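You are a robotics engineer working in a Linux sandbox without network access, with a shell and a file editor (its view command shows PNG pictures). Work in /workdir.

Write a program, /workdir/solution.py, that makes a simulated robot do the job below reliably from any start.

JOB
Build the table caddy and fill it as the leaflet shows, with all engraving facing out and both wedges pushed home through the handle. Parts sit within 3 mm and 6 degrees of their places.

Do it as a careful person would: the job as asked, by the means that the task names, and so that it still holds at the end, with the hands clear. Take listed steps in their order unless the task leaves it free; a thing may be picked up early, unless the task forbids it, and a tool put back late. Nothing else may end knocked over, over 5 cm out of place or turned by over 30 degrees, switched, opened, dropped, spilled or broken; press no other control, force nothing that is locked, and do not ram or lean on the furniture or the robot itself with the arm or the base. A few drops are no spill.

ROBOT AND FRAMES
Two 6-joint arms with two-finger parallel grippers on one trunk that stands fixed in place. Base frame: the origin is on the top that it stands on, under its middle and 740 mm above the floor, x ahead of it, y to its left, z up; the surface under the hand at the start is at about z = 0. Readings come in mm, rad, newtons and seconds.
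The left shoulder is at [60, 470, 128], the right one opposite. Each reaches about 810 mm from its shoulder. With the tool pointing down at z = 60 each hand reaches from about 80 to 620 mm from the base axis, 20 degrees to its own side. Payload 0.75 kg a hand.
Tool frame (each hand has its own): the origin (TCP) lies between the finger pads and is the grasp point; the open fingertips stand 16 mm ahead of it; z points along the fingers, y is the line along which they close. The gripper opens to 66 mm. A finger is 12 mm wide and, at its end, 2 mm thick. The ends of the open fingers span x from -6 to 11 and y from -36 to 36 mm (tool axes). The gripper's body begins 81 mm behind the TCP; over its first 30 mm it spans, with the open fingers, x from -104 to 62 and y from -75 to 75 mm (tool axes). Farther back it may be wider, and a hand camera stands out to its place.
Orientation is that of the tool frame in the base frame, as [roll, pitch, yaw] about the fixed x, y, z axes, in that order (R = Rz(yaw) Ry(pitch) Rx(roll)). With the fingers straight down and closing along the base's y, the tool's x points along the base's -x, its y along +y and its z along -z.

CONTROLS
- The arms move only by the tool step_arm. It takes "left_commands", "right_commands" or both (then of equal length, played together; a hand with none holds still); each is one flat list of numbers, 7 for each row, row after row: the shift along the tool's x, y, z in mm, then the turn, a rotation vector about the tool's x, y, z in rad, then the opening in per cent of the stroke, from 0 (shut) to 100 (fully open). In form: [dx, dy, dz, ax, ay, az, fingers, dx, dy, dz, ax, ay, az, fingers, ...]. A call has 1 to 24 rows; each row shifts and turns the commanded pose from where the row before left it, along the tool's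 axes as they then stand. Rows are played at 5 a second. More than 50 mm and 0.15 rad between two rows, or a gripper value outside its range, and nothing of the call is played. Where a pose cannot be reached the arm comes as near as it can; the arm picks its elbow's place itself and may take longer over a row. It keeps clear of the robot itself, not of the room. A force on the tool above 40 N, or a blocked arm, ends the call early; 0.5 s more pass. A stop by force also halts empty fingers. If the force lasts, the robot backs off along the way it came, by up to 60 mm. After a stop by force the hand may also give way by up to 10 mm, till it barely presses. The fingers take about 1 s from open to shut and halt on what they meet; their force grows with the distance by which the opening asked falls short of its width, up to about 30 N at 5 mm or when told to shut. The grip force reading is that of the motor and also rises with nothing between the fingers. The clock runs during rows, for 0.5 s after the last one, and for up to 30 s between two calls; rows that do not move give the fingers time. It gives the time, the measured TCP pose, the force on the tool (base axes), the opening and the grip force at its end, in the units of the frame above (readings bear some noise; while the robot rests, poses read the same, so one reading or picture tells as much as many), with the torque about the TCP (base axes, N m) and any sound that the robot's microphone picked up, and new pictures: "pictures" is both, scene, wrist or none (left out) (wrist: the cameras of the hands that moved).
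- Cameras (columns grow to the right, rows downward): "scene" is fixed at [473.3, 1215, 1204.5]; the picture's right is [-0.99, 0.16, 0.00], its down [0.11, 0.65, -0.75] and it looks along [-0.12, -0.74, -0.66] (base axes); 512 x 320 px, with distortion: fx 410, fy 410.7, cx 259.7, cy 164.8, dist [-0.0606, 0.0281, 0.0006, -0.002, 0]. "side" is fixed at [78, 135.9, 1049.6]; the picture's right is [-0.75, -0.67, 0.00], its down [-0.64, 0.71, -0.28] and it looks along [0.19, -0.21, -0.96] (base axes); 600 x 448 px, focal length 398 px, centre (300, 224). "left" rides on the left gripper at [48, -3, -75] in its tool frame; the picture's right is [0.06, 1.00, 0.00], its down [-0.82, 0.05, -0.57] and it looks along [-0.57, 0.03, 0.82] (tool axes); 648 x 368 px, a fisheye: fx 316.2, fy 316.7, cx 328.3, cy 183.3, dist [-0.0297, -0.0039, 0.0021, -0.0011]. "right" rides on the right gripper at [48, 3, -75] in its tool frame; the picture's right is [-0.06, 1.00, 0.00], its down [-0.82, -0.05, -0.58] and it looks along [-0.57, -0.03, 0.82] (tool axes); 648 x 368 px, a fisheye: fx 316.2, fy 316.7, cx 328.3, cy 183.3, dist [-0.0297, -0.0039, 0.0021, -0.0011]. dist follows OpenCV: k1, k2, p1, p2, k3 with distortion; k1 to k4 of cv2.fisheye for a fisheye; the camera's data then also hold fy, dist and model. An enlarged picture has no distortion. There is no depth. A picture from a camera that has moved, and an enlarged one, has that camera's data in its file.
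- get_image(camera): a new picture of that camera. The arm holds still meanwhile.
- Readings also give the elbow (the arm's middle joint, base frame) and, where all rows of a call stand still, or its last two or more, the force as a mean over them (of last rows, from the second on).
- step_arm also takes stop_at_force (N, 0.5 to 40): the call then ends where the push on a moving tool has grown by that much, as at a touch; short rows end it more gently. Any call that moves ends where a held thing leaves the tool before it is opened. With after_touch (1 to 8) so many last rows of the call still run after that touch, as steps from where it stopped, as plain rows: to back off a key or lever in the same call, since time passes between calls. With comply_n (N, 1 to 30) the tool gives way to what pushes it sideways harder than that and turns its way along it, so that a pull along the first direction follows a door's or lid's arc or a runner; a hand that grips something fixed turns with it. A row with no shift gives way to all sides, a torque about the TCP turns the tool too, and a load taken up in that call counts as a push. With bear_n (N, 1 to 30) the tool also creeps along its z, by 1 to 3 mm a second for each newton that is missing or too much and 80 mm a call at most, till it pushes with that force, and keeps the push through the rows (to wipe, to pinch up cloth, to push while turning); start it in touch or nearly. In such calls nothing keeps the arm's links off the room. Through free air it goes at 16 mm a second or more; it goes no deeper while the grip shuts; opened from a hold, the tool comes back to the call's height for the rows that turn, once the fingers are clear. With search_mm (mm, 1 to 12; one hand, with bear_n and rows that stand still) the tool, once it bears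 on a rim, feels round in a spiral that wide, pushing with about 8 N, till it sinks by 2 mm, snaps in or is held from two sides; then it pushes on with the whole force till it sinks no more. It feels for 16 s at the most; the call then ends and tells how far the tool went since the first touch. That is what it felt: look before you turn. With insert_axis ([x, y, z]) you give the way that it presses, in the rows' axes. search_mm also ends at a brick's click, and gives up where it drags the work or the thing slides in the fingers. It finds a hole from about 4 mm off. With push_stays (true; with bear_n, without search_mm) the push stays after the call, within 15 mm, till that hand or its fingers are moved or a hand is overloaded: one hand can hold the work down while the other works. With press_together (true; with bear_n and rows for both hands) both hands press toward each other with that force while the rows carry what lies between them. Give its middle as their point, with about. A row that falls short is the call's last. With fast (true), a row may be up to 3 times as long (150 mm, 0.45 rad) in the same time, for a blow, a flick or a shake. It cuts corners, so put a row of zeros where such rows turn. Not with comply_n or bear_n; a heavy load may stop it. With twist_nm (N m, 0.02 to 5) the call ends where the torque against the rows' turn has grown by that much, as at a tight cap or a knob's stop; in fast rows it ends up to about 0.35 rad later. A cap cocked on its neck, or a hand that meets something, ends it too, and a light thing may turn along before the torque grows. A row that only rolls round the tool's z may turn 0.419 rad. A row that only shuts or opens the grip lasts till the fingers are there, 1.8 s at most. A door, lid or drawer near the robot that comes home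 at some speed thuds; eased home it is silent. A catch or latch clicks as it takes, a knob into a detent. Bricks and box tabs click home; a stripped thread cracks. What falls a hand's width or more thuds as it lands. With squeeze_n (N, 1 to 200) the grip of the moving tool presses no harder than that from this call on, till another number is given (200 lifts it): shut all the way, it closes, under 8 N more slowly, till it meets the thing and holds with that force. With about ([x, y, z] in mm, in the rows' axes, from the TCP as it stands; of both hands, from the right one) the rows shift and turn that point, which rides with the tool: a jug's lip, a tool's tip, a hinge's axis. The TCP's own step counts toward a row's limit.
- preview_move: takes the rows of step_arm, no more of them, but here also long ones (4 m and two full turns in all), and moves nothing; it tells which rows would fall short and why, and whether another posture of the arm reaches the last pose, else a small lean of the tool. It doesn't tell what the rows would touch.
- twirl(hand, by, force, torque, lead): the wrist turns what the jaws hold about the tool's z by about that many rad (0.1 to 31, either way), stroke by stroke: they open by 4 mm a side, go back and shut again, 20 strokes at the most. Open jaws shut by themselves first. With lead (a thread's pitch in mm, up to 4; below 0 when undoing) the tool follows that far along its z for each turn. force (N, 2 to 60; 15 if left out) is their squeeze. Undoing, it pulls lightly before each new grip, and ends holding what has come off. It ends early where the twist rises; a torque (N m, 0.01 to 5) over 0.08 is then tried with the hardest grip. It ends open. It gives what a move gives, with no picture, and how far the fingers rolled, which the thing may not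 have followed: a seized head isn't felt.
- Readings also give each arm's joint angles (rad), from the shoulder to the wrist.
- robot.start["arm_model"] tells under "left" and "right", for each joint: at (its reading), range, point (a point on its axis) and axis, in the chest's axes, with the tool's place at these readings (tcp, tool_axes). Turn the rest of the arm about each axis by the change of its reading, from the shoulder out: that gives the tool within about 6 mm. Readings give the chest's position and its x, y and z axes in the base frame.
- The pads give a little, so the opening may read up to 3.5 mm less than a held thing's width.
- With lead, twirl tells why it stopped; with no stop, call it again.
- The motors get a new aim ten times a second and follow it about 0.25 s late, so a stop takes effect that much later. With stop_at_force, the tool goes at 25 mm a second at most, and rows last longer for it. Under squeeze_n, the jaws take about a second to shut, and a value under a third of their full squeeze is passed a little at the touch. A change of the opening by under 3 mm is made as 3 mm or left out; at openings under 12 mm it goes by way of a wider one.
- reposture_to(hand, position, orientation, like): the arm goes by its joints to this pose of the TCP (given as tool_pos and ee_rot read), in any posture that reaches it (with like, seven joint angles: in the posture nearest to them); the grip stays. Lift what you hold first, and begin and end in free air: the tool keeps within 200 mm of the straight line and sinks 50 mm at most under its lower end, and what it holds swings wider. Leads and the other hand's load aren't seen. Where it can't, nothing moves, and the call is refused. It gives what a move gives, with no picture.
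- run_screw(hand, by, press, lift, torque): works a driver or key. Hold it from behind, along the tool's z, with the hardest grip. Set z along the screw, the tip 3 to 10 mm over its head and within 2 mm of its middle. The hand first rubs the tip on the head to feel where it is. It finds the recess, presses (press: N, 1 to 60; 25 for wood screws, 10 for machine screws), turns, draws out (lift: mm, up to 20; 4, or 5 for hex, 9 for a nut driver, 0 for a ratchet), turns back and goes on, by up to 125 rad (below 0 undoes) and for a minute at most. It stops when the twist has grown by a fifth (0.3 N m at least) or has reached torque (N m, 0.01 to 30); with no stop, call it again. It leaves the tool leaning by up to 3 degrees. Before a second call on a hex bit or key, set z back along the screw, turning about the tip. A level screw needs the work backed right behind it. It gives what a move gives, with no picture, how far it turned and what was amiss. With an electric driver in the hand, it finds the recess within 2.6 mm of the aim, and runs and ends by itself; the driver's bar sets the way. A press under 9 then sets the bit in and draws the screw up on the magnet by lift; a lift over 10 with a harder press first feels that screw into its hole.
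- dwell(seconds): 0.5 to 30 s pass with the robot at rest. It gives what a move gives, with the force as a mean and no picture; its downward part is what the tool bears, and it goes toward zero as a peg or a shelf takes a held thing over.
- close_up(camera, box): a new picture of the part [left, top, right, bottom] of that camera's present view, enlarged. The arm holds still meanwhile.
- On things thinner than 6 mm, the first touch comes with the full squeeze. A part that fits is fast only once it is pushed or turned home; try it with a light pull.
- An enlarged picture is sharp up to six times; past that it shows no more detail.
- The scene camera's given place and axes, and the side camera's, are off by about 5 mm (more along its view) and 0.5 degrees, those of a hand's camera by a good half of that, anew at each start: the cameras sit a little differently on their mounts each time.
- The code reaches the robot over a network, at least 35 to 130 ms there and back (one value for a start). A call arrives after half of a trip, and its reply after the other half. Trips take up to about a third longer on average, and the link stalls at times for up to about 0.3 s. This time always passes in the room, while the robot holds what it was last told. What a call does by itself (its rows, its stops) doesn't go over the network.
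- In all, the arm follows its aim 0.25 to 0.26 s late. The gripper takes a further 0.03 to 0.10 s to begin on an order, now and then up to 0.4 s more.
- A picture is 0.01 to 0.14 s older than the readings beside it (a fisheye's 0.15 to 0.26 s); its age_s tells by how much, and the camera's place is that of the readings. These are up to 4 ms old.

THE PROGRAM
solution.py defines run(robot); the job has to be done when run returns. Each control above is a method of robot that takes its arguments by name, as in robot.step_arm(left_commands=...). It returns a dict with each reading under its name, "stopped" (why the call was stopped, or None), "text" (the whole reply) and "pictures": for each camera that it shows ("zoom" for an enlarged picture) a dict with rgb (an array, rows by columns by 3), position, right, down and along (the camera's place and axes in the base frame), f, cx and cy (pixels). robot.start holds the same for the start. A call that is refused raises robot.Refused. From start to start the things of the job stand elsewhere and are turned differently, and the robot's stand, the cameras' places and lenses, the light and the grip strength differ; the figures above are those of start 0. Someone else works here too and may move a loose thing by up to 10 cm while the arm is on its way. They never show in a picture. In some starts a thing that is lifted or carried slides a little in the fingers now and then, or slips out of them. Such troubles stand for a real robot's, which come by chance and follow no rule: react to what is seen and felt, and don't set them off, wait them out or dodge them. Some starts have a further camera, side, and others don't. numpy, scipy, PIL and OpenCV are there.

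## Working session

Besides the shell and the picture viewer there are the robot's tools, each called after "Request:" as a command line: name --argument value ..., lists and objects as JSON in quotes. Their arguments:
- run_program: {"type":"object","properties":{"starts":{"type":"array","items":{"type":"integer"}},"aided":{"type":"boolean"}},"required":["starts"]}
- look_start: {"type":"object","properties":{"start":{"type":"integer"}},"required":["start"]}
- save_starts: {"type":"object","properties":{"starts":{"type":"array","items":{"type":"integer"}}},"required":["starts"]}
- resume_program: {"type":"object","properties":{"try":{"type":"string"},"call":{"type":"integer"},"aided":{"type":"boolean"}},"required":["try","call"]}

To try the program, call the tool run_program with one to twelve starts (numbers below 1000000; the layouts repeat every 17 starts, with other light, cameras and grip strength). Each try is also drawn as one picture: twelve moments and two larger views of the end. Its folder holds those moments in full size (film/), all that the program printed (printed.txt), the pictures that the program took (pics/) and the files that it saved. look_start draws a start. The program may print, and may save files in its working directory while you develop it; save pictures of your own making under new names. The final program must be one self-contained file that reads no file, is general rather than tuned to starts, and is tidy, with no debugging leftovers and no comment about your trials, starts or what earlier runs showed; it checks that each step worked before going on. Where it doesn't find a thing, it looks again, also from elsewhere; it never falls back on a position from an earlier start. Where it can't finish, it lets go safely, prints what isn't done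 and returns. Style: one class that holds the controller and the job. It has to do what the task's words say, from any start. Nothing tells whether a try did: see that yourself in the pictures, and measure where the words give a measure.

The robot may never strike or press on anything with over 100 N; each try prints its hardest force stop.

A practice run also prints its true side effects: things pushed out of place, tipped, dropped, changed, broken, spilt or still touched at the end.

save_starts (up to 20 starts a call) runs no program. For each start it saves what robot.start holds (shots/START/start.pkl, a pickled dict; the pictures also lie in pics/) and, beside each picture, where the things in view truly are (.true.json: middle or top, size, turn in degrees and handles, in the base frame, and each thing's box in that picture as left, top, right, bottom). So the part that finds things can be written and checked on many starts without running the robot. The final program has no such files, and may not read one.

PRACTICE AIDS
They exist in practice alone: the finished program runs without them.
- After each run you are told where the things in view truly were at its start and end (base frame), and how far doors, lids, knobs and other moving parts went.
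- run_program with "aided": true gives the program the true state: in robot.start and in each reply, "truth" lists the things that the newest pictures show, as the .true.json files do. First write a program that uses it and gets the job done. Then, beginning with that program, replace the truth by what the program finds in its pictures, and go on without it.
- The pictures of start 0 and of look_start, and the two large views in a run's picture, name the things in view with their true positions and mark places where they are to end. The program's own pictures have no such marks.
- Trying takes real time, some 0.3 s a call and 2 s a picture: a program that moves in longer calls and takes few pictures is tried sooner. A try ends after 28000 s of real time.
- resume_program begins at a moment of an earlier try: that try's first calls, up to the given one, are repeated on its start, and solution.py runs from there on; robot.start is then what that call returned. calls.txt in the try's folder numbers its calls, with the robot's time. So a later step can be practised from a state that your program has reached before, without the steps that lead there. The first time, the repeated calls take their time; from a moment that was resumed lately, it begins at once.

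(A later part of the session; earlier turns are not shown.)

```bash
cd /workdir && cat t5.py dev.py fake.py; cat src/b2_models.py
```

```text
# offline smoke test of rescue with the kinematic stand-in
import os; os.makedirs('/tmp/w',exist_ok=True); os.chdir('/tmp/w')
from aid import *
from fake import Fake
class T(Aid):
    def look(s,*a,**k): s.missing=set(); return set()
    def holds(s,h): return True
for name,lie in [('handle',shift(215,60,13.3)@turn('z',170)),('first end wall',shift(300,130,2.8)@turn('z',20)),('near long wall',shift(330,250,27)@turn('z',20)@turn('y',180)),('first wedge',shift(360,-20,2.8)@turn('z',20)),('plaque',shift(250,-100,2.8)@turn('z',200))]:
    j=T(Fake(0)); j.unexplored={}; j.put('base',SITE,np.zeros(6)); j.put('racks',shift(350,245),np.zeros(6)); j.put('walls',np.eye(4),np.zeros(6),'racks'); j.put('leaflet',shift(600,40),np.zeros(6))
    for n in ORDER[:ORDER.index(name)]: j.put(n,ON_BASE[n],np.zeros(6),'base')
    j.put(name,lie,np.zeros(6)); j.logf=sys.stdout; j.run_in=lambda h,g,b: CaddyJob.run_in(j,h,g,b); j.miss=lambda *a: CaddyJob.miss(j,*a)
    for h in HANDS: j.park(h)
    try: j.rescue(name,j.seat(name))
    except RuntimeError as e: print('ERR',e)
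import sys,os,pickle,time,traceback,copy
sys.path.insert(0,'/workdir')
from job import *
import job
np.set_printoptions(precision=2,suppress=True,linewidth=170)
def deg(g): return np.r_[g[:3],np.degrees(g[3:])]
def xyz(T): return np.r_[T[:3,3],Rotation.from_matrix(T[:3,:3]).as_euler('xyz',degrees=True)]
class Spy:
    def __init__(s,r): s.r=r; s.start=r.start; s.Refused=r.Refused; s.calls=0; s.last=None
    def __getattr__(s,n):
        def call(**k): s.calls+=1; s.last=getattr(s.r,n)(**k); return s.last
        return call
class Dev(CaddyJob):
    def __init__(s,robot,resume=None):
        robot=Spy(robot); s.n=0; s.logf=open('log.txt','w'); os.makedirs('views',exist_ok=True)
        if resume:
            s.restore(resume); s.robot=robot; robot.calls=getattr(s,'calls',0); s.take(robot.start)
        else: super().__init__(robot)
    def accept(s,f): s.state,s.cov=f.state,f.cov
    def log(s,*a): print(f"[{s.reply['time']:.0f}]",*a,file=s.logf,flush=True)
    def memory(s):
        if s.robot is not None: s.calls=s.robot.calls
        d={k:v for k,v in s.__dict__.items() if k not in('robot','logf','views','scans')}
        d['reply']={k:v for k,v in s.reply.items() if k!='pictures'}
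        d['things']={n:Record(**{**t.__dict__,'shape':None if t.shape is SHAPES.get(n) else t.shape}) for n,t in s.things.items()}
        return d
    def restore(s,d):
        if isinstance(d,str): d=pickle.load(open(d,'rb'))
        if isinstance(d,tuple): d=d[0]
        s.anchor={}; s.scans=[]; s.unexplored={}; s.__dict__.update(copy.deepcopy(d))
        for n,t in s.things.items(): t.shape=t.shape or SHAPES.get(n)
    def mark(s,tag):
        s.calls=s.robot.calls
        pickle.dump(s.memory(),open(f'mark_{tag}.pkl','wb')); s.log('MARK',tag,'call',s.calls)
    def take(s,reply):
        super().take(reply)
        if reply.get('stopped') or 'short' in reply.get('text',''): s.log('STOP',reply['stopped'],[l for l in reply['text'].split('\n') if not l.startswith(('left_','right_','chest','time'))])
    def snap(s,hand,points=None):
        v=super().snap(hand,points); s.n+=1; v.n=s.n
        pic=list(s.robot.last['pictures'].values())[0]
        pickle.dump((s.memory(),pic,hand),open(f'views/{s.n:03d}.pkl','wb')); return v
    def fit(s,view,names,rough=False):
        t=time.process_time(); f=super().fit(view,names,rough)
        s.log('fit',view.n,view.hand,'rough' if rough else '',{n:(round(float(v),2),f.count[n]) for n,v in f.share.items()},f'{time.process_time()-t:.2f}s')
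        if s.robot is not None: cv2.imwrite(f'views/{view.n:03d}.jpg',s.draw(view,names,f.state))
        return f
    def draw(s,view,names,state=None,scale=1):
        state=s.state if state is None else state
        im=np.ascontiguousarray(view.rgb[...,::-1].clip(0,255).astype(np.uint8))
        if scale!=1: im=cv2.resize(im,None,fx=scale,fy=scale,interpolation=cv2.INTER_CUBIC)
        cam=s.where(view.hand+' camera',state)
        for n,(P,T,N,K) in s.visible_edges(view,names,state).items():
            p=(project(view,apply(inv(cam)@s.where(n,state),P))+0.5)*scale-0.5
            for q,k in zip(p,K): cv2.circle(im,tuple(np.round(q*16).astype(int).tolist()),12,[(0,0,255),(255,0,255),(0,255,0),(255,255,0),(255,128,0)][k],-1,cv2.LINE_AA,4)
        cv2.putText(im,f'{view.n} {view.hand} t{s.reply["time"]:.0f}',(3,14),0,0.5,(0,255,255),1)
        return im
    def calib(s):
        for h in HANDS:
            e=s.state[s.slots[h]]; s.log(h,'off',np.degrees(e[:6]),'flex',np.degrees(e[7:11]),'mount',deg(s.state[s.slots[h+' camera']]),'+-',np.sqrt(np.diag(s.cov)[s.slots[h+' camera']])[:3],'play',deg(s.state[s.slots[h+' play']]))
def load(run,n):
    """offline: the job's memory and the view as they were at picture n"""
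    d,pic,hand=pickle.load(open(f'/workdir/runs/{run}/views/{n:03d}.pkl','rb'))
    j=Dev.__new__(Dev); j.restore(d); j.robot=None; j.logf=sys.stdout
    v=make_view(pic,hand); v.n=n; return j,v
# a kinematic stand-in for the robot, to catch plain errors before a try: ideal arm, blank pictures
import pickle,numpy as np
from job import *
class Fake:
    class Refused(Exception): pass
    def __init__(s,n):
        s.start=pickle.load(open(f'/workdir/shots/{n}/start.pkl','rb')); s.r={k:v for k,v in s.start.items() if k!='pictures'}
        s.T={h:pose(Rotation.from_euler('xyz',s.r[h+'_ee_rot']).as_matrix(),s.r[h+'_tool_pos']) for h in HANDS}
        s.mount={h:inv(s.T[h])@camera_pose(s.start['pictures'][h]) for h in HANDS}
    def reply(s):
        r=dict(s.r,stopped=None,text='')
        for h in HANDS: r[h+'_tool_pos']=s.T[h][:3,3].copy(); r[h+'_ee_rot']=Rotation.from_matrix(s.T[h][:3,:3]).as_euler('xyz')
        return r
    def step_arm(s,**k):
        for h in HANDS:
            for row in np.reshape(k.get(h+'_commands',[]),(-1,7)):
                s.T[h]=s.T[h]@pose(rot(row[3:6]),row[:3]); s.r[h+'_opening']=row[6]*.66; s.r['time']+=.2
        return s.reply()
    def reposture_to(s,**k): return s.reply()
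    def get_image(s,camera):
        C=s.T[camera]@s.mount[camera]
        return {'pictures':{camera:dict(s.start['pictures'][camera],position=C[:3,3],right=C[:3,0],down=C[:3,1],along=C[:3,2])}}
    def close_up(s,camera,box): return {'pictures':{'zoom':s.get_image(camera)['pictures'][camera]}}
def turned(*profile):
    """A round thing standing on its origin, from (radius, bottom, top) sections. It is searched for from its x."""
    height = profile[-1][2]
    radius, levels = profile[0][0], np.linspace(0.1, 0.85, 4) * profile[0][2]
    return Record(flat=False, profile=profile, radius=radius, middle=np.array([0, 0, height / 2]),
                  solids=[column(*section) for section in profile],
                  covered=np.vstack([lattice([0], [-0.6 * radius, 0.6 * radius], levels), [(0.7 * radius, 0, 4)] * 2]),
                  beside=np.vstack([lattice([0], [-radius - 8, radius + 8], levels), (radius + 2, 0, -7)]))


def round_edges(shape, eye):
    """The outline of a round thing as the eye sees it, in the form of plate_edges."""
    bearing, away = np.arctan2(eye[1], eye[0]), np.hypot(eye[0], eye[1])
    edges = []
    for (radius, bottom, top), kind in zip(shape.profile, (BODY, CAP)):
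        half = np.arccos(min(radius / away, 1))
        for angle in (bearing - half, bearing + half) if half > 0.5 else ():
            out = np.array([np.cos(angle), np.sin(angle), 0])
            edges += [(*radius * out + z * Z, *Z, *out, kind) for z in np.arange(bottom + 4, top - 2, 2.5)]
        z, end = (bottom + 0.7, -Z) if kind == BODY else (top - 0.7, Z)
        for angle in bearing + np.arange(-8, 39 if (eye - z * Z) @ end > 0 else 9) * 2 * np.pi / 47:
            out = np.array([np.cos(angle), np.sin(angle), 0])
            edges.append((*(radius - 0.7) * out + z * Z, *np.cross(Z, out), *out + end, kind))
    edges = np.reshape(edges, (-1, 10))
    return edges[:, :3], edges[:, 3:6], edges[:, 6:9], edges[:, 9].astype(int)


def fixture(solids, covered=(), beside=()):
    """A thing to keep off. It is found by the points that it covers, and those just beside it."""
    return Record(flat=False, profile=None, solids=solids, middle=np.zeros(3), covered=np.array(covered),
                  beside=np.array(beside))


BOTTLE = turned((21, 0, 102), (18, 104, 121.5), (6, 121.5, 146))
SHAKER = turned((17, 0, 72), (16, 72, 85), (11, 85, 88))
DISPENSER = turned((12.6, 0, 72), (13.3, 72, 86.5))
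SHAPES = {
    "base": BASE, "handle": HANDLE, "first end wall": END_WALL, "second end wall": END_WALL,
    "far long wall": LONG_WALL, "near long wall": LONG_WALL, "deck": DECK,
    "first wedge": WEDGE, "second wedge": WEDGE, "plaque": PLAQUE,
    "salt": SHAKER, "pepper": SHAKER, "toothpicks": DISPENSER, "ketchup": BOTTLE, "mustard": BOTTLE,
    "racks": fixture([block(-128, 128, -80, 80, 0, 24), block(70, 120, -370, -160, 0, 8),
                      block(83, 107, -370, -160, 0, 24),
                      block(-92, 22, -576, -564, 0, 19), block(-92, 22, -506, -494, 0, 19)],
                     [*lattice([-118, -83, 0, 83, 118], [-68, -60, 60, 68], [8]),
                      *lattice([82, 108], [-360, -310, -240, -170], [8])],
                     [*lattice([-83, -28, 28, 83], [-90, 90], [0]), *lattice([-142], [-50, 0, 50], [0]),
                      *lattice([60], [-360, -310, -240, -170], [0]), *lattice([95], [-382, -148], [0])]),
    "walls": fixture([block(380, 900, -1500, 900, 0, 900, step=4000),
                      block(-900, 900, -1500, -875, 0, 900, step=4000)]),
    "leaflet": fixture([solid([*corners(-98, 98, -211, 211, 0, 0), *corners(0, 0, -211, 211, 268, 268)])],
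                       [*lattice([-94], np.linspace(-202, 202, 9), [10]), *lattice([-80], [-202, 202], [50])],
                       [*lattice([-106], np.linspace(-202, 202, 9), [0]), *lattice([-94, -80], [-222, 222], [0])]),
}
MAST = [column(50, 0, 80),
        solid([*corners(-50, 28, -30, 30, 80, 80), *corners(-260, -140, -30, 30, 800, 800)], 20)]
TABLE = [(np.eye(4), [block(-2000, 2000, -2000, 2000, -100, 0, step=4000)])]
STAND = [(np.eye(4), MAST)] + [(shift(*SHOULDER[hand][:2]), [column(100, 0, 40)]) for hand in HANDS]
UNEXPLORED = {"table": block(-2000, 2000, -2000, 2000, -900, 150, step=4000),
              "back": block(480, 2000, -350, 350, 0, 900, step=4000),
              "side": block(-2000, 2000, -2000, -570, 0, 900, step=4000)}
CONDIMENTS = ("salt", "pepper", "toothpicks", "ketchup", "mustard")
TINTS = {"salt": (0.5, 0, 0.5), "pepper": (-0.4, -0.4, -0.2), "toothpicks": (-1.2, 2, -0.8), "ketchup": (1, -1, 0),
         "mustard": (0, 1, -1)}

# Bounds on log(red / green), log(green / blue) and log(green), each less the table's.
WOOD = ((0.03, 0.33, -9), (0.6, 0.95, 9))
COLOURS = {"salt": ((0.07, 0.06, -0.6), (0.3, 0.35, 9)), "pepper": ((-0.1, -0.1, -9), (0.35, 0.45, -0.85)),
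           "toothpicks": ((-9, 0.2, -9), (-0.22, 9, 9)), "ketchup": ((0.75, -9, -9), (9, 9, 9)),
           "mustard": ((0.08, 0.95, -9), (0.7, 9, 9)), "leaflet": ((0.07, 0.06, 0), (0.3, 0.35, 9))}
WEDGES = ("second wedge", "first wedge")
ORDER = ("handle", "first end wall", "second end wall", "near long wall", "far long wall", "deck", *WEDGES,
         *CONDIMENTS, "plaque")

# Where each part stands in the racks, and where the leaflet has it on the base.
IN_RACK = {name: shift(x, y, z) @ turn("z", -90) @ UPRIGHT for name, (x, y, z) in {
    "handle": (110, 0, 16), "first end wall": (-110, 0, 16), "second end wall": (-55, 0, 16),
    "far long wall": (0, 0, 16), "near long wall": (55, 0, 16),
    "first wedge": (95, -345, 8), "second wedge": (95, -280, 8), "plaque": (95, -195, 8)}.items()}
SPARE_SLOT = shift(55, 20, 8) @ turn("z", -90) @ UPRIGHT
TOP = shift(z=BASE_THICK / 2)
ON_BASE = {
    "base": np.eye(4),
    "handle": TOP @ UPRIGHT,
    "first end wall": TOP @ shift(x=-96) @ turn("z", 90) @ UPRIGHT,
    "second end wall": TOP @ shift(x=96) @ turn("z", 90) @ UPRIGHT,
    "far long wall": TOP @ shift(y=56) @ turn("z", 180) @ UPRIGHT,
    "near long wall": TOP @ shift(y=-56) @ UPRIGHT,
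    "deck": TOP @ shift(z=WALL + THICK / 2),
    "first wedge": TOP @ shift(-24, -THICK / 2, WALL + THICK) @ turn("z", 90) @ UPRIGHT,
    "second wedge": TOP @ shift(24, -THICK / 2, WALL + THICK) @ turn("z", 90) @ UPRIGHT,
    "salt": TOP @ shift(-66, -28), "pepper": TOP @ shift(66, -28), "toothpicks": TOP @ shift(0, 37),
    "ketchup": TOP @ shift(-66, 28.5), "mustard": TOP @ shift(66, 28.5),
    "plaque": TOP @ shift(y=-47) @ UPRIGHT,
}
SITE = shift(226, 8, BASE_TOP - BASE_THICK / 2) @ turn("z", 180)
WORK_SPACE = block(-160, 160, -110, 110, -5, 200)
ENGRAVED = {"far long wall": (45, 15, 38), "near long wall": (45, 15, 38), "plaque": (18, 45, 100)}


def stances(name):
    """The ways that a thing may rest on the table."""
    shape = SHAPES[name]
    if shape.profile:
        return [np.eye(4), shift(z=shape.radius) @ turn("y", 90) @ shift(*-shape.middle)]
    return [shift(z={"base": SITE[2, 3], "deck": 22}.get(name, 0))]


# ---------------------------------------------------------------- how the things are handled

def grasps(choices, clear, width=THICK, room=18, squeeze=200, press=0.0):
    """Grasps, from pairs of a cost and a tool pose in the thing's frame.

    The fingers open by `room` more than the width, and are off the thing `clear` further back. Before they shut
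    they go `press` deeper, or else as far as what the thing lies on.
    """
    return [Record(cost=cost, pose=T @ shift(-PAD), clear=clear, width=width, opening=min(width + room, STROKE),
                   squeeze=squeeze, press=press) for cost, T in choices]


def face_pinches(places, y, tilts, clear, cost=0.0):
    """Grasps of a plate's faces with the fingertips at x, y. They come from its top, or tilted from there."""
    return grasps([(cost + abs(tilt - tilts[0]) / 10,
                    shift(x, y) @ turn("z", tilt) @ UPRIGHT @ turn("z", roll) @ shift(z=-TIP))
                   for x in places for tilt in tilts for roll in (0, 180)], clear)


def rim_pinches(shape):
    """Grasps of a plate's faces from all round it."""
    depth, found = min((shape.high - shape.low).min() / 3.6, 16), []
    for point, normal in zip(shape.points[1::5], shape.normals[1::5]):
        tip = point - depth * normal
        if inside(shape, tip[:2]) > 3.5 and ((shape.points - point) @ normal).max() < 9:
            found += face_pinches(tip[:1], tip[1], heading(normal) - np.array([90, 60, 120]), depth + 14,
                                  np.linalg.norm(tip - shape.middle) / 60)
    return found


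def edge_pinches(places, width, bearing=0, room=16, flips=(0, 180), leans=(0, 20, -20)):
    """Grasps of two opposite edges of a lying plate. They close along its y, turned by the bearing."""
    return grasps([(abs(lean) / 10 + abs(x) / 60, shift(x, y) @ turn("z", bearing + roll) @ turn("x", flip)
                    @ shift(z=0.3 + abs(lean) / 10) @ turn("y", lean) @ DOWN @ shift(z=-TIP))
                   for x, y in places for flip in flips for lean in leans for roll in (0, 180)],
                  8, width, room, press=4.5)


def apart(first, second):
    """The room between two grippers that hold one thing, while either of them comes or goes."""
    return min(distances(empty_gripper(first.opening).planes, apply(
        shift(z=a) @ inv(first.pose) @ second.pose @ shift(z=-b), empty_gripper(second.opening).points)).min()
        for a, b in ((0, 0), (0, 30), (30, 0)))


def gate(level, corner=(0, 0), edge=0.0, tilt=0.0, inset=0.0, play=0.6, sides=(1, -1, 1, -1)):
    """An opening that a part meets at a level short of its place, with an edge of some length.

    The part is tilted for a corner to lead. That corner is set in by `inset`, dipped by `depth`, and slid to
    the opening's end, which lies at most `play` beyond. It is deeper than `drop` once all the edge is in.
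    The sides tell which corner leads in each attempt, with 0 for neither.
    """
    slope = edge * np.sin(tilt * DEG)
    return Record(level=level, corner=np.array([*corner, 0.0]), tilt=tilt, inset=inset, play=play, sides=sides,
                  depth=np.clip(0.8 * slope, 0.3, 4), drop=max(slope + 0.6, 2.2))


def handling(hand, host, choices, feet, gates, views, twins=(), back=Y, aside=(0, 0, 0), rescues=()):
    """How a part is handled: in one of some grasps, or first in one of the rescues if it has fallen.

    The host is the part that guides it in, and `back` is its own axis along which it would come out. The views
    are bearings and tilts to watch it from, and the twins are the turns that leave it looking the same. It has
    room to swerve towards `aside`, in its own frame, on its way in.
    """
    return Record(hand=hand, host=host, grasps=choices, feet=np.array(feet, float), gates=gates, views=views,
                  twins=[np.eye(4), *twins], back=back, aside=np.array(aside), rescues=rescues)


def condiment_handling(shape, height):
    spins = [turn("z", angle) for angle in range(0, 360, 20)]
    choices = [(abs(tilt) / 10, shift(z=height) @ spin @ turn("y", tilt) @ DOWN)
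               for tilt in (0, 8, -8, 16, -16, 30, -30, 45, -45, 60, -60) for spin in spins]
    choices += [(8, shift(z=height - 25) @ spin @ turn("y", tilt) @ DOWN @ shift(z=shape.radius - 21))
                for tilt in (65, -65, 80, -80, 95, -95) for spin in spins]
    return handling("right", "deck", grasps(choices, 34, 2 * shape.radius, 24, 15), [(0, 0, 0)],
                    [gate(WALL + THICK)], [(-140, 50), (-50, 50)], spins[1:], Z)


def end_wall_handling(views, aside):
    return handling("left", "base", face_pinches([-20, 20], 30, LEANS, 30), both(44, -8),
                    [gate(8, (44, -8), 18, 6.5, 1.8)], views, FLIP, aside=aside,
                    rescues=rim_pinches(END_WALL) + edge_pinches([(-52.5, 25), (0, 25), (52.5, 25)], WALL))


def long_wall_handling(views):
    gates = [gate(WALL, (92.45, 0), 185, 3.5, 3, 1.5), gate(8, (67, -8), 24, 2, 0.7, sides=(0, 0, 1, 0, -1))]
    return handling("left", "base", face_pinches([0], 38, LEANS, 16), both(67, -8), gates, views, aside=-Z,
                    rescues=rim_pinches(LONG_WALL) + edge_pinches([(x, 25) for x in (-80, -32, 0, 32, 80)], WALL))


def both(x, y, z=0):
    return np.array([(-x, y, z), (x, y, z)])


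LEANS = (0, 10, -10, 20, -20, 30, -30, 40, -40)
FLIP = [turn("y", 180)]
BASE_GRASPS = grasps([(0, shift(x, y) @ turn("z", roll) @ DOWN @ shift(z=-TIP))
                      for x in (-55, 55) for y in (-63.2, 63.2) for roll in (0, 180)], 9, 7, 5.5)
HANDLING = {name: how for names, how in [
    (["base"], handling("left", None, BASE_GRASPS, both(0, 0), [], [])),
    (["handle"], handling(
        "left", "base", face_pinches([0], 105, LEANS, 24), both(67, -8), [gate(8, (67, -8), 24, 6.5, 1.8)],
        [(60, 55), (145, 55)], FLIP, rescues=rim_pinches(HANDLE) + edge_pinches([(-80, 25), (80, 25)], WALL)
        + edge_pinches([(0, 116.2)], 17.7, room=14))),
    (["first end wall"], end_wall_handling([(150, 55), (120, 50)], -Z)),
    (["second end wall"], end_wall_handling([(120, 50), (60, 55)], Z)),
    (["far long wall"], long_wall_handling([(60, 55), (145, 55)])),
    (["near long wall"], long_wall_handling([(100, 25), (150, 35)])),
    (["deck"], handling(
        "right", "handle", edge_pinches([(0, 58.2)], 15.5, 0, 12, [0], [0]), both(40, 0, -THICK / 2),
        [gate(125 - WALL)], [(-120, 55), (-35, 55)], back=Z, rescues=rim_pinches(DECK)
        + edge_pinches([(0, 58.2), (-66, 58.3), (66, 58.3)], 15.4, 0, 12) + edge_pinches(both(66, -56)[:, :2], 19.8))),
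    (WEDGES, handling(
        "left", "handle", face_pinches([-7], 23, (45, 50, 40, 55), 18), [(20, 0, 0), (0, 13, 0)], [gate(20)],
        [(175, 45), (150, 35)], back=-X, aside=Y, rescues=face_pinches([11], 6, (-90, -120, -150), 22)
        + rim_pinches(WEDGE) + edge_pinches([(13, 6)], 12) + edge_pinches([(-8, 24)], 16, 90))),
    (["plaque"], handling(
        "left", "deck", face_pinches([0], 88, LEANS, 28), both(27.5, 0),
        [gate(WALL + THICK, (27.5, 0), 55, 4, 1.8, 1.0)], [(120, 35), (165, 45)],
        rescues=rim_pinches(PLAQUE) + edge_pinches([(0, 45), (0, 20), (0, 80)], 55, 90))),
    (["salt", "pepper"], condiment_handling(SHAKER, 82)),
    (["toothpicks"], condiment_handling(DISPENSER, 82)),
    (["ketchup", "mustard"], condiment_handling(BOTTLE, 93)),
] for name in names}


def spread(*values):
    """Three lengths in mm and three angles in degrees."""
    return np.array(values) * [1, 1, 1, DEG, DEG, DEG]


PLAY = spread(0.5, 0.5, 0.5, 0.12, 0.12, 0.12)
SIGHT = spread(0.06, 0.06, 0.8, 0.25, 0.25, 0.04)
TRUST = np.array([1.0, 0.7, 0.3, 0.5, 0.4])
LEVERS = np.array([550, 550, 400, 220, 220, 110])
RUN_UP = np.array([1.0, -1.8, -1.5, -1.4, 1.4, 1.6]) * DEG
PARKED = {hand: shift(330, 380 * side, 300) @ turn("z", -20 * side) @ DOWN for hand, side in zip(HANDS, (1, -1))}
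SCANS = {"base": [(215, -100), (220, 0)], "left": [(330, 245), (430, 120), (330, 20)],
         "right": [(200, -120), (400, -100), (520, -230), (570, -400), (420, -520), (220, -520), (250, -410),
                   (330, -300)]}
MARGIN, ARM_MARGIN = 20.0, 10.0
```

```bash
cd /workdir && cat src/d_estimate.py src/e_motion.py
```

```text
class CaddyJob:
    """The controller of both arms, and the job that it does."""

    def __init__(self, robot):
        self.robot = robot
        self.random = np.random.default_rng(0)
        self.things, self.slots = {}, {}
        self.state, self.cov = np.zeros(0), np.zeros((0, 0))
        self.read, self.anchor, self.joints, self.loads, self.mount, self.lens = {}, {}, {}, {}, {}, {}
        self.opening, self.grasp = {hand: STROKE for hand in HANDS}, {}
        self.trim = {hand: np.zeros(6) for hand in HANDS}
        self.adrift, self.missing, self.scans, self.unexplored = set(), set(), [], dict(UNEXPLORED)
        for hand in HANDS:
            self.reserve(hand, [2.2 * DEG] * 6 + [0, 0.6 * DEG, 0.8 * DEG, 4 * DEG, 4 * DEG, 0])
            self.state[self.slots[hand]][6:] = np.array([0, 1, 0.6, 6, 6, 0]) * DEG
            self.reserve(hand + " play", PLAY)
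        self.take(robot.start)
        self.aim = dict(self.read)
        for hand in HANDS:
            self.mount[hand] = inv(self.read[hand]) @ camera_pose(robot.start["pictures"][hand])
            self.lens[hand] = make_lens(robot.start["pictures"][hand])
            self.put(hand + " camera", self.mount[hand], spread(3, 3, 3, 0.3, 0.3, 0.3), hand)

    # ------------------------------------------------------------ the estimate

    def reserve(self, name, doubt):
        """Gives a name its own part of the state, or starts that part afresh."""
        if name not in self.slots:
            self.slots[name] = slice(len(self.state), len(self.state) + len(doubt))
            self.state, self.cov = np.pad(self.state, (0, len(doubt))), np.pad(self.cov, (0, len(doubt)))
        part = self.slots[name]
        self.state[part] = self.cov[part] = self.cov[:, part] = 0
        self.cov[part, part] = np.diag(np.square(doubt))

    def put(self, name, T, doubt, parent=None):
        """Takes a thing to be at T in its parent's frame, give or take the doubt."""
        self.things[name] = Record(pose=T, parent=parent, shape=SHAPES.get(name))
        self.reserve(name, doubt)

    def relative(self, name, frame):
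        return inv(self.where(frame)) @ self.where(name)

    def loosen(self, name, doubt, frame=None):
        """Adds to the doubt about a thing. The doubt is given in some frame, or else in its own."""
        root = np.diag(doubt) if frame is None else adjoint(inv(self.where(name)) @ frame) * doubt
        self.cov[self.slots[name], self.slots[name]] += root @ root.T

    def unsettle(self, name, share=1.0):
        """Allows for a thing having slid without notice: in the fingers, in its slot, or on the table."""
        parent = self.things[name].parent
        if parent in HANDS:
            self.loosen(name, share * spread(4, 0.2, 5, 1.5, 4, 0.6), self.where(parent) @ shift(z=TIP - 8))
        elif parent and SHAPES[name].flat and name != "deck":
            self.loosen(name, share * spread(1, 2, 0.5, 2, 0.3, 1))
        else:
            doubt = spread(0.7, 0.7, 2, 1, 1, 0.3) if parent else spread(5, 5, 0, 0, 0, 2)
            self.loosen(name, share * doubt, shift(*self.where(name)[:3, 3]))

    def take(self, reply):
        """Notes a reply's readings."""
        self.reply = reply
        for hand in HANDS:
            R = Rotation.from_euler("xyz", reply[hand + "_ee_rot"]).as_matrix()
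            self.note(hand, pose(R, reply[hand + "_tool_pos"]))

    def note(self, hand, T, least=40.0):
        """Notes a tool's reading. What the calibration leaves unexplained fades as the arm moves."""
        moved = span(self.anchor.setdefault(hand, T), T)
        if moved > least:
            keep, part, self.anchor[hand] = min(np.exp(-moved / 200), 0.97), self.slots[hand + " play"], T
            self.state[part] *= keep
            self.cov[part] *= keep
            self.cov[:, part] *= keep
            self.loosen(hand + " play", PLAY * np.sqrt(1 - keep ** 2))
        self.read[hand], self.joints[hand] = T, arm_joints(hand, T)
        frames = arm_frames(hand, self.joints[hand])
        self.loads[hand] = joint_loads(frames, joint_twists(frames))

    def true_joints(self, hand, state=None):
        errors = (self.state if state is None else state)[self.slots[hand]]
        return self.joints[hand] + errors[:6] + errors[6:] * self.loads[hand]

    def where(self, name, state=None):
        """The pose of a thing, or of a hand's tool."""
        state = self.state if state is None else state
        if name in HANDS:
            return arm_frames(name, self.true_joints(name, state))[-1] @ screw(state[self.slots[name + " play"]])
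        thing = self.things[name]
        T = thing.pose @ screw(state[self.slots[name]])
        return self.where(thing.parent, state) @ T if thing.parent else T

    def sway(self, name, state):
        """How a thing's twist about the base's origin depends on the state."""
        if name in HANDS:
            slope, own = np.zeros((6, len(state))), name + " play"
            twists = joint_twists(arm_frames(name, self.true_joints(name, state)))
            slope[:, self.slots[name]] = np.hstack([twists, twists * self.loads[name]])
        else:
            parent, own = self.things[name].parent, name
            slope = self.sway(parent, state) if parent else np.zeros((6, len(state)))
        slope[:, self.slots[own]] = adjoint(self.where(name, state))
        return slope

    def arm(self, hand, state=None):
        """The (pose, solids) pairs of an arm, the fingers first."""
        return (gripper(self.where(hand, state), self.reply[hand + "_opening"])
                + links(hand, self.true_joints(hand, state)))

    def visible_edges(self, view, names, state):
        """For each thing, the edges that nothing hides, in the thing's own frame."""
        camera = self.where(view.hand + " camera", state)
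        eye, shown = camera[:3, 3], {}
        poses = {name: self.where(name, state) for name, thing in self.things.items() if thing.shape}
        shapes = {name: self.things[name].shape for name in poses}
        arms = [placed(*part) for part in self.arm(view.hand, state)[:2] + self.arm(OTHER[view.hand], state)]
        for name in names:
            shape, T = shapes[name], poses[name]
            edges = (plate_edges if shape.flat else round_edges)(shape, apply(inv(T), eye))
            points = apply(T, edges[0])
            local = apply(inv(camera), points)
            keep = np.flatnonzero((local[:, 2] > 20) & (points[:, 2] > -20) & in_frame(view, project(view, local)))
            solids = arms + [placed(poses[n], s.solids) for n, s in shapes.items() if n != name and not s.flat]
            if len(keep):
                keep = keep[~blocked(np.vstack(solids), eye, points[keep], 1.0)]
            if len(keep) and "racks" in poses:
                beyond = points[keep] + 3 * (points[keep] - eye)
                backed = blocked(placed(poses["racks"], shapes["racks"].solids), eye, beyond, 1.0)
                keep = keep[~backed | (edges[3][keep] != FACE_ON_GROUND)]
            for other, plate_shape in shapes.items():
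                if other != name and plate_shape.flat and len(keep):
                    back = inv(poses[other])
                    before, behind = plate_cuts(plate_shape, apply(back, eye), apply(back, points[keep]), 0.5)
                    keep = keep[~(before | behind & (edges[3][keep] == FACE_ON_GROUND))]
            if len(keep) >= 8:
                shown[name] = [column[keep] for column in edges]
        return shown

    def relate(self, view, shown, state):
        """The edges in the camera's frame, and how the things' twists there depend on the state."""
        camera = view.hand + " camera"
        back, own = inv(self.where(camera, state)), self.sway(camera, state)
        points, tangents, outward, slopes = [], [], [], []
        for name, (P, T, N, _) in shown.items():
            D = back @ self.where(name, state)
            points.append(apply(D, P))
            tangents.append(T @ D[:3, :3].T)
            outward.append(N @ D[:3, :3].T)
            slopes.append(adjoint(back) @ (self.sway(name, state) - own))
        owner = np.repeat(np.arange(len(shown)), [len(P) for P in points])
        kinds = np.concatenate([edges[3] for edges in shown.values()])
        return np.vstack(points), np.vstack(tangents), np.vstack(outward), kinds, owner, np.vstack(slopes)

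    def rough_fit(self, view, names):
        """The likely state whose outlines lie nearest to the picture's edges, found by sampling."""
        shown = self.visible_edges(view, names, self.state)
        if not shown:
            return self.state
        points, tangents, outward, kinds, owner, slopes = self.relate(view, shown, self.state)
        usable = [np.flatnonzero((owner == k) & np.isin(kinds, (FACE_ON_RIM, FACE_ON_GROUND, BODY)))
                  for k in range(len(shown))]
        total = sum(map(len, usable))
        if total < 8:
            return self.state
        pick = np.concatenate([index[::min(total // 120, len(index) // 25) + 1] for index in usable])
        tints = list(dict.fromkeys(TINTS.get(name) for name in shown))
        view.edges.update({tint: edge_distances(edge_sectors(view, tint)) for tint in tints if tint not in view.edges})
        maps = np.vstack([view.edges[tint] for tint in tints])
        points, owner = points[pick], owner[pick]
        normals = edge_lines(view, points, tangents[pick], outward[pick])[1]
        sectors = np.round(np.arctan2(normals[:, 1], normals[:, 0]) * 8 / np.pi).astype(int) % 16
        sectors += 16 * np.array([tints.index(TINTS.get(name)) for name in shown])[owner]
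        values, vectors = np.linalg.eigh(slopes @ self.cov @ slopes.T)
        basis = self.cov @ slopes.T @ vectors / np.sqrt(np.maximum(values, 1e-12))
        twists = (slopes @ basis).reshape(len(shown), 6, -1)[owner]
        moves = (twists[:, :3] + np.cross(twists[:, 3:], points[:, :, None], axis=1)).astype(np.float32)
        draws = self.random.normal(size=(3000, basis.shape[1])) * np.linspace(0, 1.4, 3000)[:, None] ** 0.5
        for limit in np.array([14, 10, 7, 5, 3]) * max(1, view.focal[0] / 450):
            moved = points.astype(np.float32) + np.moveaxis(moves @ draws.T.astype(np.float32), 2, 0)
            index = np.clip(project(view, moved) + 0.5, 0, view.size - 1).astype(int)
            cost = np.minimum(maps[sectors, index[..., 1], index[..., 0]].astype(float) / limit, 1).mean(1)
            elite = draws[np.argsort(cost + 0.002 * np.square(draws).sum(1))[:20]]
            parents = elite[self.random.integers(0, [[6], [20], [20]], (3, 800))]
            draws = np.vstack([elite, parents[0] + 0.6 * (parents[1] - parents[2])
                               + 0.01 * limit * self.random.normal(size=parents[0].shape)])
        return self.state + basis @ elite[0]

    def fit(self, view, names, rough=False):
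        """Fits outlines to a picture. Gives the new state and covariance, and the share of edges found."""
        state = self.rough_fit(view, names) if rough else self.state
        first, slack = 7 * max(1, view.focal[0] / 450), {}
        for step, reach in enumerate((first, first * 0.7, first * 0.5, 2.5, 2.5)):
            if step % 2 == 0:
                shown = self.visible_edges(view, names, state)
                if not shown:
                    return Record(state=self.state, cov=self.cov, found=0, share={}, count={})
            points, tangents, outward, kinds, owner, slopes = self.relate(view, shown, state)
            extra = np.array([slack.get(name, np.zeros(6)) for name in shown])
            points = points + extra[owner, :3] + np.cross(extra[owner, 3:], points)
            pixels, normals, gradients = edge_lines(view, points, tangents, outward)
            offsets, clarity = seek_edges(view, pixels, normals, kinds, reach)
            rows = np.zeros((len(points), len(slopes)))
            rows[np.arange(len(points))[:, None], 6 * owner[:, None] + np.arange(6)] = np.c_[
                gradients, np.cross(points, gradients)]
            scale = np.linalg.norm(gradients, axis=1)
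            trust = clarity * TRUST[kinds] / (0.3 + 0.08 * scale ** 2)
            noise = block_diag(*(sight_noise(points[owner == k].mean(0)) for k in range(len(shown))))
            link = self.cov @ slopes.T
            prior, done, misses = slopes @ link + noise, slopes @ (state - self.state) + extra.ravel(), offsets
            for _ in range(4):
                weights = trust / (1 + (misses / (0.3 * reach + 0.1 * scale)) ** 2) ** 2
                information = rows.T @ (rows * weights[:, None])
                gain = np.linalg.inv(np.eye(len(slopes)) + information @ prior)
                pull = gain @ (rows.T @ (weights * offsets) + information @ done)
                misses = offsets - rows @ (prior @ pull - done)
            state, slack = self.state + link @ pull, dict(zip(shown, (noise @ pull).reshape(-1, 6)))
        cov = self.cov - link @ gain @ information @ link.T
        found = (clarity > 0.3) & (np.abs(misses) < 0.8 + np.where(kinds < BODY, 0.25, 0.55) * scale)
        return Record(state=state, cov=(cov + cov.T) / 2, found=found.sum(),
                      share={n: np.average(found[owner == k], weights=TRUST[kinds][owner == k])
                             for k, n in enumerate(shown)},
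                      count={n: len(edges[0]) for n, edges in shown.items()})

    def snap(self, hand, points=None):
        """A picture from a hand's camera: the whole of it, or enlarged around some points."""
        if points is None:
            picture = self.robot.get_image(camera=hand)["pictures"][hand]
        else:
            whole = self.lens[hand]
            pixels = np.clip(project(whole, apply(inv(self.where(hand + " camera")), points)), 0, whole.size)
            low, high = pixels.min(0), pixels.max(0)
            half = np.clip((high - low).max() / 2 + 10, 60, whole.size[1] / 2)
            middle = np.clip((low + high) / 2, half, whole.size - half)
            box = np.r_[middle - half, middle + half].tolist()
            picture = self.robot.close_up(camera=hand, box=box)["pictures"]["zoom"]
        self.note(hand, camera_pose(picture) @ inv(self.mount[hand]), 0.4)
        self.note(OTHER[hand], self.read[OTHER[hand]], 0.4)
        return make_view(picture, hand)

    def match(self, view, names, rough=False):
        """Takes in what a picture shows of some things. Gives those that it shows, and notes those missing."""
        names = [name for name in dict.fromkeys(names) if name in self.things]
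        fit = self.fit(view, names, rough)
        for name in sorted(fit.share, key=lambda name: (self.things[name].parent not in (None, *HANDS), -fit.count[name])):
            if fit.share.get(name, 1) < 0.78 and fit.count[name] > 25:
                before = self.cov.copy()
                self.unsettle(name)
                again = self.fit(view, names, True)
                if again.share.get(name, 0) > max(fit.share[name] + 0.12, 0.6) and again.found > fit.found:
< truncated lines 249-252 >
...< 0.45 and fit.count[name] > 60}
        while min(fit.share.values(), default=1) < 0.55:
            names.remove(min(fit.share, key=fit.share.get))
            fit = self.fit(view, names, rough)
        self.state, self.cov, self.missing = fit.state, fit.cov, self.missing - set(fit.share)
        return set(fit.share)

    def outline(self, *names):
        """Points all round some things."""
        return np.vstack([apply(self.where(name), s.points) for name in names for s in SHAPES[name].solids])

    # ------------------------------------------------------------ planning

    def motor_joints(self, hand, q):
        """The readings at which the joints truly stand at q."""
        frames, errors = arm_frames(hand, q), self.state[self.slots[hand]]
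        return q - errors[:6] - errors[6:] * joint_loads(frames, joint_twists(frames))

    def reach(self, hand, T):
        """The joint angles for a tool pose, or None where it is out of reach."""
        q = arm_joints(hand, T)
        motor = q - self.state[self.slots[hand]][:6]
        return q if q[2] > JOINT_LOW[2] and (motor > JOINT_LOW).all() and (motor < JOINT_HIGH).all() else None

    def carried(self, by):
        """The things that go along with a hand or with another thing."""
        own = [name for name, thing in self.things.items() if thing.shape and thing.parent == by]
        return own + [name for other in own for name in self.carried(other)]

    def scene(self, ignore):
        """The (pose, solids) pairs of all that stands on the table."""
        return STAND + [(self.where(name), thing.shape.solids)
                        for name, thing in self.things.items() if thing.shape and name not in ignore]

    def obstacles(self, hand, ignore=(), other_arm=True):
        """Everything that this arm must keep off."""
        scene = gather(TABLE + self.scene([*ignore, *self.carried(hand)])
                       + [(np.eye(4), [zone]) for zone in self.unexplored.values()])
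        if other_arm:
            scene.planes = np.vstack([scene.planes, gather(self.arm(OTHER[hand])).planes - [0, 0, 0, ARM_MARGIN]])
        return scene

    def body(self, hand):
        """The gripper in the tool's frame, with what it holds."""
        return gather(gripper(np.eye(4), self.reply[hand + "_opening"])
                      + [(self.relative(name, hand), SHAPES[name].solids) for name in self.carried(hand)])

    def clearance(self, hand, q, body, scene):
        frames = arm_frames(hand, q)
        cloud = np.vstack([apply(frames[6], body.points), apply(frames[1], UPPER_ARM[0].points),
                           apply(frames[2], LOWER_ARM[0].points)])
        around = apply(inv(frames[6]), scene.points)
        around = around[((around > body.points.min(0) - 30) & (around < body.points.max(0) + 30)).all(1)]
        return min(distances(scene.planes, cloud).min(), distances(body.planes, around).min(initial=np.inf))

    def room_at(self, hand, T, body, scene):
        q = self.reach(hand, T)
        return -np.inf if q is None else self.clearance(hand, q, body, scene)

    def raised(self, hand, T, rise):
        """Joint angles for a pose higher up, drawn in towards the shoulder as far as that takes."""
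        inward = unit((SHOULDER[hand] - T[:3, 3]) * [1, 1, 0])
        for draw in (0, 25, 50, 90, 140):
            q = self.reach(hand, shift(*(inward * draw + [0, 0, rise])) @ T)
            if q is not None:
                return q
        return None

    def route(self, hand, goal, margin=MARGIN):
        """Joint angles along a free way to a tool pose, or None."""
        here, start, end = self.where(hand), self.true_joints(hand), self.reach(hand, goal)
        body, scene = self.body(hand), self.obstacles(hand)
        if end is None or self.clearance(hand, end, body, scene) < 0:
            return None
        ends = [(q, self.clearance(hand, q, body, scene) - 2) for q in (start, end)]

        def free(q):
            need = min(margin, *(room + 0.15 * np.abs((q - other) * LEVERS).max() for other, room in ends))
            return self.clearance(hand, q, body, scene) >= need

        def between(a, b):
            return np.linspace(a, b, int(np.abs((b - a) * LEVERS).max() / 12) + 2)[1:]

        def passable(a, b):
            steps = between(a, b)
            return all(free(q) for k in (3, 1, 4, 2, 0) for q in steps[k::5])

        if passable(start, end):
            return [start, *between(start, end)]
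        nodes = [self.raised(hand, T, rise) for T in (here, goal) for rise in (30, 60, 110, 180)]
        nodes += [self.reach(hand, T @ shift(z=-back)) for T in (here, goal) for back in (30, 70, 130)]
        nodes = [q for q in nodes + [self.reach(hand, PARKED[hand]), (start + end) / 2] if q is not None]
        for a, b in self.random.integers(len(nodes), size=(70, 2)):
            q = (nodes[a] + nodes[b]) / 2 + self.random.normal(size=6) * [0.25, 0.2, 0.2, 0.2, 0.2, 0.4]
            nodes.append(np.clip(q, JOINT_LOW + 0.1, JOINT_HIGH - 0.1))
        nodes = np.array([start, end] + list(filter(free, nodes)))
        lengths, sound = np.linalg.norm((nodes[:, None] - nodes) * LEVERS, axis=2) + 30, set()
        for _ in range(400):
            before, chain = dijkstra(lengths, indices=1, return_predecessors=True)[1], [0]
            if before[0] < 0:
                return None
            while chain[-1] != 1:
                chain.append(before[chain[-1]])
            for a, b in zip(chain, chain[1:]):
                if (a, b) not in sound and not passable(nodes[a], nodes[b]):
                    lengths[a, b] = lengths[b, a] = np.inf
                    break
                sound.add((a, b))
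            else:
                return [start] + [q for a, b in zip(chain, chain[1:]) for q in between(nodes[a], nodes[b])]
        return None

    # ------------------------------------------------------------ moving

    def command(self, hand, T):
        """The pose to command for the tool to be truly at T."""
        q = arm_joints(hand, T @ inv(screw(self.state[self.slots[hand + " play"]])))
        return arm_frames(hand, self.motor_joints(hand, q))[-1]

    def play(self, hand, aims, rest=0, **options):
        """Commands poses one after the other, then rests for some rows."""
        rows, last = [], self.aim[hand]
        for aim in aims:
            step = gap(last, aim)
            count = int(max(np.linalg.norm(step[:3]) / 48, np.linalg.norm(step[3:]) / 0.145)) + 1
            rows += [blend(last, aim, (k + 1) / count) for k in range(count)]
            last = aim
        rows += [last] * rest
        for k in range(0, len(rows), 24):
            numbers = []
            for aim in rows[k:k + 24]:
                step = gap(self.aim[hand], aim)
                step = np.r_[step[:3].round(1), step[3:].round(4)]
                numbers += [*step.tolist(), float(100 * self.opening[hand] / STROKE)]
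                self.aim[hand] = self.aim[hand] @ pose(rot(step[3:]), step[:3])
            self.take(self.robot.step_arm(**{hand + "_commands": numbers}, **options))
            if "short" in self.reply["text"]:
                self.adrift.add(hand)
            if self.reply["stopped"] or span(self.aim[hand], self.read[hand]) > 60:
                self.aim[hand] = self.read[hand]
                self.adrift.add(hand)
                raise RuntimeError(f"the {hand} arm was stopped: {self.reply['stopped']}")
            if any(self.carried(either) and not self.holds(either) for either in HANDS):
                raise RuntimeError("a thing has left the fingers")

    def realign(self, hand):
        """Rows go on from the robot's own aim, which a stop or a release may shift. This sets it anew."""
        T = self.aim[hand]
        try:
            self.take(self.robot.reposture_to(
                hand=hand, position=T[:3, 3].tolist(), like=list(self.reply[hand + "_joint angles"]),
                orientation=Rotation.from_matrix(T[:3, :3]).as_euler("xyz").tolist()))
            self.adrift.discard(hand)
        except self.robot.Refused:
            self.adrift.add(hand)

    def travel(self, hand, goal, rest=2, path=None):
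        """Moves the tool to a pose through free air."""
        for margin in (MARGIN, MARGIN / 2, MARGIN / 2, MARGIN / 3):
            path = path or self.route(hand, goal, margin)
        if path is None:
            raise RuntimeError(f"no free way for the {hand} arm")
        if hand in self.adrift:
            self.realign(hand)
        self.trim[hand] = np.zeros(6)
        poses = [arm_frames(hand, q)[-1] for q in path]
        steps = [gap(A, B) for A, B in zip(poses, poses[1:])]
        times = np.cumsum([0] + [max(np.linalg.norm(s[:3]) / 40, np.linalg.norm(s[3:]) / 0.13) for s in steps])
        count = int(times[-1] * 1.15) + 2
        phase = np.arange(1, count + 1) / count
        moments = (phase - 0.1 * np.sin(2 * np.pi * phase)) * times[-1]
        joints = np.array([np.interp(moments, times, column) for column in np.transpose(path)]).T
        self.play(hand, [self.command(hand, arm_frames(hand, q)[-1]) for q in joints], rest)
        if hand in self.adrift or span(self.aim[hand], self.read[hand]) > 25:
            self.realign(hand)
        self.open_wide(hand)

    def open_wide(self, hand):
        """Takes empty fingers out of the camera's view, if they have the room."""
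        if self.opening[hand] < STROKE and not self.carried(hand) and self.clearance(
                hand, self.true_joints(hand), empty_gripper(STROKE), self.obstacles(hand)) > 8:
            self.grip(hand, STROKE, 3, squeeze_n=200)

    def park(self, hand):
        if span(self.where(hand), PARKED[hand]) > 60:
            self.travel(hand, PARKED[hand], 0)

    def trimmed(self, hand, T):
        """The joint angles to command so that the tool, held back by friction, comes to rest at T."""
        return arm_joints(hand, self.command(hand, T)) + self.trim[hand]

    def slide(self, hand, goal, pace=10.0, rest=0, **options):
        """Moves the tool straight to a pose."""
        start, end = self.aim[hand], arm_frames(hand, self.trimmed(hand, goal))[-1]
        count = int(span(start, end) / pace) + 1
        self.play(hand, [blend(start, end, (k + 1) / count) for k in range(count)], rest, **options)

    def ease(self, hand, goal, strain=7.0):
        """Moves the tool to a pose bit by bit, and gives up where it is held back by more than the strain."""
        start, end = self.aim[hand], arm_frames(hand, self.trimmed(hand, goal))[-1]
        way, count = unit((end - start)[:3, 3]), int(span(start, end) / 7) + 1
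        strain += (end - self.command(hand, goal))[:3, 3] @ way
        for k in range(count):
            self.play(hand, [blend(start, end, (k + share) / count) for share in (0.5, 1)], k == count - 1)
            if (self.aim[hand] - self.read[hand])[:3, 3] @ way > strain:
                return False
        return True

    def run_in(self, hand, goal, back):
        """Backs off and comes in again. Every joint comes from afar, so its friction acts the same each time."""
        start = arm_joints(hand, shift(*back) @ goal) - arm_joints(hand, goal)
        start = np.where(np.abs(start) > np.abs(RUN_UP) / 2, np.sign(start), np.sign(RUN_UP)) * np.maximum(
            np.abs(start), np.abs(RUN_UP))
        start[1] = min(start[1], RUN_UP[1])
        q = self.trimmed(hand, goal)
        self.play(hand, [arm_frames(hand, q + start * share)[-1]
                         for share in (0.35, 0.7, 1, 1, 0.8, 0.6, 0.4, 0.2, 0)], 2)

    def miss(self, hand, goal, back, points):
        """How far points of the tool's frame lie from where they should. Along the way back it counts less."""
        errors = apply(self.where(hand), points) - apply(goal, points)
        along = errors @ unit(back)
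        return max(np.linalg.norm(errors - np.outer(along, unit(back)), axis=1).max(), np.abs(along).max() / 3)

    def settle(self, hand, goal, back, points, tolerance, runs=5):
        """Runs in to a pose again and again, each time aiming off by what the run before missed."""
        for run in range(runs):
            tried = self.trim[hand].any()
            target = goal if tried else shift(*10 * unit(back)) @ goal
            self.run_in(hand, target, back)
            miss = self.miss(hand, target, back, points)
            if tried and miss < tolerance * (1 + 0.1 * run):
                break
            self.correct(hand, target, 0.4 if tried and miss < 3 else 1)

    def correct(self, hand, goal, share):
        """Aims off by a share of what the tool now misses."""
        error = arm_joints(hand, goal) - arm_joints(hand, self.where(hand))
        self.trim[hand] = np.clip(self.trim[hand] + share * error, -3 * DEG, 3 * DEG)

    def dipped(self, hand, T, point, depth):
        """A tool pose after the shoulder alone has lowered a point of the tool's frame."""
        q = arm_joints(hand, T)
        q[1] += depth / np.linalg.norm((apply(T, point) - SHOULDER[hand])[:2])
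        return arm_frames(hand, q)[-1] @ inv(arm_frames(hand, arm_joints(hand, T))[-1]) @ T

    def grip(self, hand, opening, rows=3, **options):
        self.opening[hand] = opening
        self.play(hand, [], rows, **options)

    # ------------------------------------------------------------ looking

    def viewpoint(self, hand, target, bearing, tilt, distance, roll):
        """The tool pose from which the hand's camera has a point ahead of the fingers."""
        sight = pose(None, target) @ turn("z", bearing) @ turn("y", -tilt) @ turn("z", roll) @ DOWN
        return sight @ shift(z=-distance) @ turn("y", 20) @ shift(*-self.mount[hand][:3, 3])

    def watch(self, hand, points, bearing, tilt, distance, roll=0.0, ignore=()):
        """Brings a hand's camera to where it has a clear view of some points, near the view asked for."""
        target, wish = (points.min(0) + points.max(0)) / 2, np.array([bearing, tilt, distance, roll])
        body, scene = self.body(hand), self.obstacles(hand)
        screens = gather(self.scene([*ignore, *self.carried(hand)]) + self.arm(OTHER[hand])).planes
        sparse, choices = points[::len(points) // 40 + 1], []
        for k in range(160):
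            change = self.random.normal(size=4) * k / 80
            T = self.viewpoint(hand, target, *(wish + change * [25, 12, 40, 35]))
            if self.room_at(hand, T, body, scene) > MARGIN:
                hidden = blocked(screens, apply(T, self.mount[hand][:3, 3]), sparse, -1.0).mean()
                choices.append((np.linalg.norm(change) + 6 * hidden, k, T))
            if choices and min(choices)[0] < k / 60:
                break
        for _, _, T in sorted(choices)[:3]:
            path = self.route(hand, T)
            if path:
                self.travel(hand, T, 3, path)
                return True
        return False

    def look(self, hand, names, points=None, rough=False):
        return self.match(self.snap(hand, points), names, rough)
```

```bash
cd /workdir && sed -i 's/    def holds(s,h): return True/    def holds(s,h): return True\n    def mark(s,t): pass\n    def run_in(s,*a): CaddyJob.run_in(s,*a)\n    def miss(s,*a): return CaddyJob.miss(s,*a)/; s/; j.run_in=lambda.*$//' t5.py && time python3 t5.py 2>&1 | tail -60
```

```text
[3] GRASP left handle 11.9 w 5.6 at [  0. 105.   0.] q [-70.  28.  68.   0.  84. -70.] z [ 0.  0. -1.] 0.0s
[3] GRASP right handle 4.5 w 50.0 at [-80.  25.   0.] q [65. 44. 60. -0. 76. 75.] z [ 0. -0. -1.] 0.1s
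[3] GRASP left handle 5.9 w 17.7 at [  0. 116.   0.] q [-75.  44.  60.   0.  76. -65.] z [ 0. -0. -1.] 0.1s
[14] SEIZED right handle opening 0.0
[15] MEET handle 1 [  0. 105.   0.] [382. -33. 216.  74. -43. -70.] 1.1s
[26] watch left [9, 75, 240, 0] True got -39 75 279
[40] SEIZED left handle opening 0.0
[42] realign right 0.0 False
[49] RESCUE handle True
[3] GRASP left first end wall 8.1 w 5.6 at [-20.  30.   0.] q [-52.  22.  99. -30.  38.  58.] z [-0.   -0.5  -0.87] 0.1s
[3] GRASP none right first end wall 82 0.0s
[3] GRASP none left first end wall 150 0.1s
[3] RESCUE first end wall False
[3] GRASP left near long wall 5.6 w 5.6 at [ 0. 38.  0.] q [-67.  21.  92.   0.  66. -67.] z [ 0.  0. -1.] 0.0s
[3] GRASP none right near long wall 130 0.0s
[3] GRASP left near long wall 6.1 w 50.0 at [ 0. 25. -0.] q [-37.   5. 121.   0.  54. -57.] z [ 0. -0. -1.] 0.2s
[12] SEIZED left near long wall opening 0.0
[13] MEET near long wall 62 [-68.  16.   0.] [ 222.   27.  240. -126.   -2.  165.] 1.2s
[20] watch right [74, 75, 240, 0] True got 88 76 253
[32] SEIZED right near long wall opening 0.0
[34] realign left 0.0 False
[37] MEET near long wall 1 [ 0. 38.  0.] [328.  81. 308.  75.  86.  81.] 1.1s
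[47] watch left [6, 75, 240, 0] True got 6 75 240
[62] SEIZED left near long wall opening 0.0
[65] realign right 0.0 False
[70] RESCUE near long wall True
[3] GRASP left first wedge 3.5 w 5.6 at [-7. 23.  0.] q [-58.  10. 115. -57.  27.  78.] z [-0.   -0.71 -0.71] 0.1s
[3] GRASP none right first wedge 28 0.0s
[3] GRASP none left first wedge 66 0.0s
[3] RESCUE first wedge False
[3] GRASP left plaque 11.9 w 5.6 at [ 0. 88.  0.] q [-68.  20.  85.   0.  75. -68.] z [ 0.  0. -1.] 0.0s
[3] GRASP right plaque 5.9 w 55 at [ 0. 20.  0.] q [ 61.  20. 105.   0.  55. -49.] z [-0.  0. -1.] 0.2s
[3] GRASP left plaque 4.0 w 55 at [ 0. 45.  2.] q [-72.  54.  45.   1.  61.  -2.] z [ 0.12 -0.32 -0.94] 0.1s
[14] SEIZED right plaque opening 0.0
[15] MEET plaque 1 [ 0. 88.  0.] [386.  40. 245.  68. -29.  15.] 1.1s
[28] watch left [-85, 75, 240, 0] True got -85 75 240
[40] SEIZED left plaque opening 0.0
[43] realign right 0.0 False
[47] RESCUE plaque True
real	0m12.837s
user	0m16.767s
sys	0m0.398s
```

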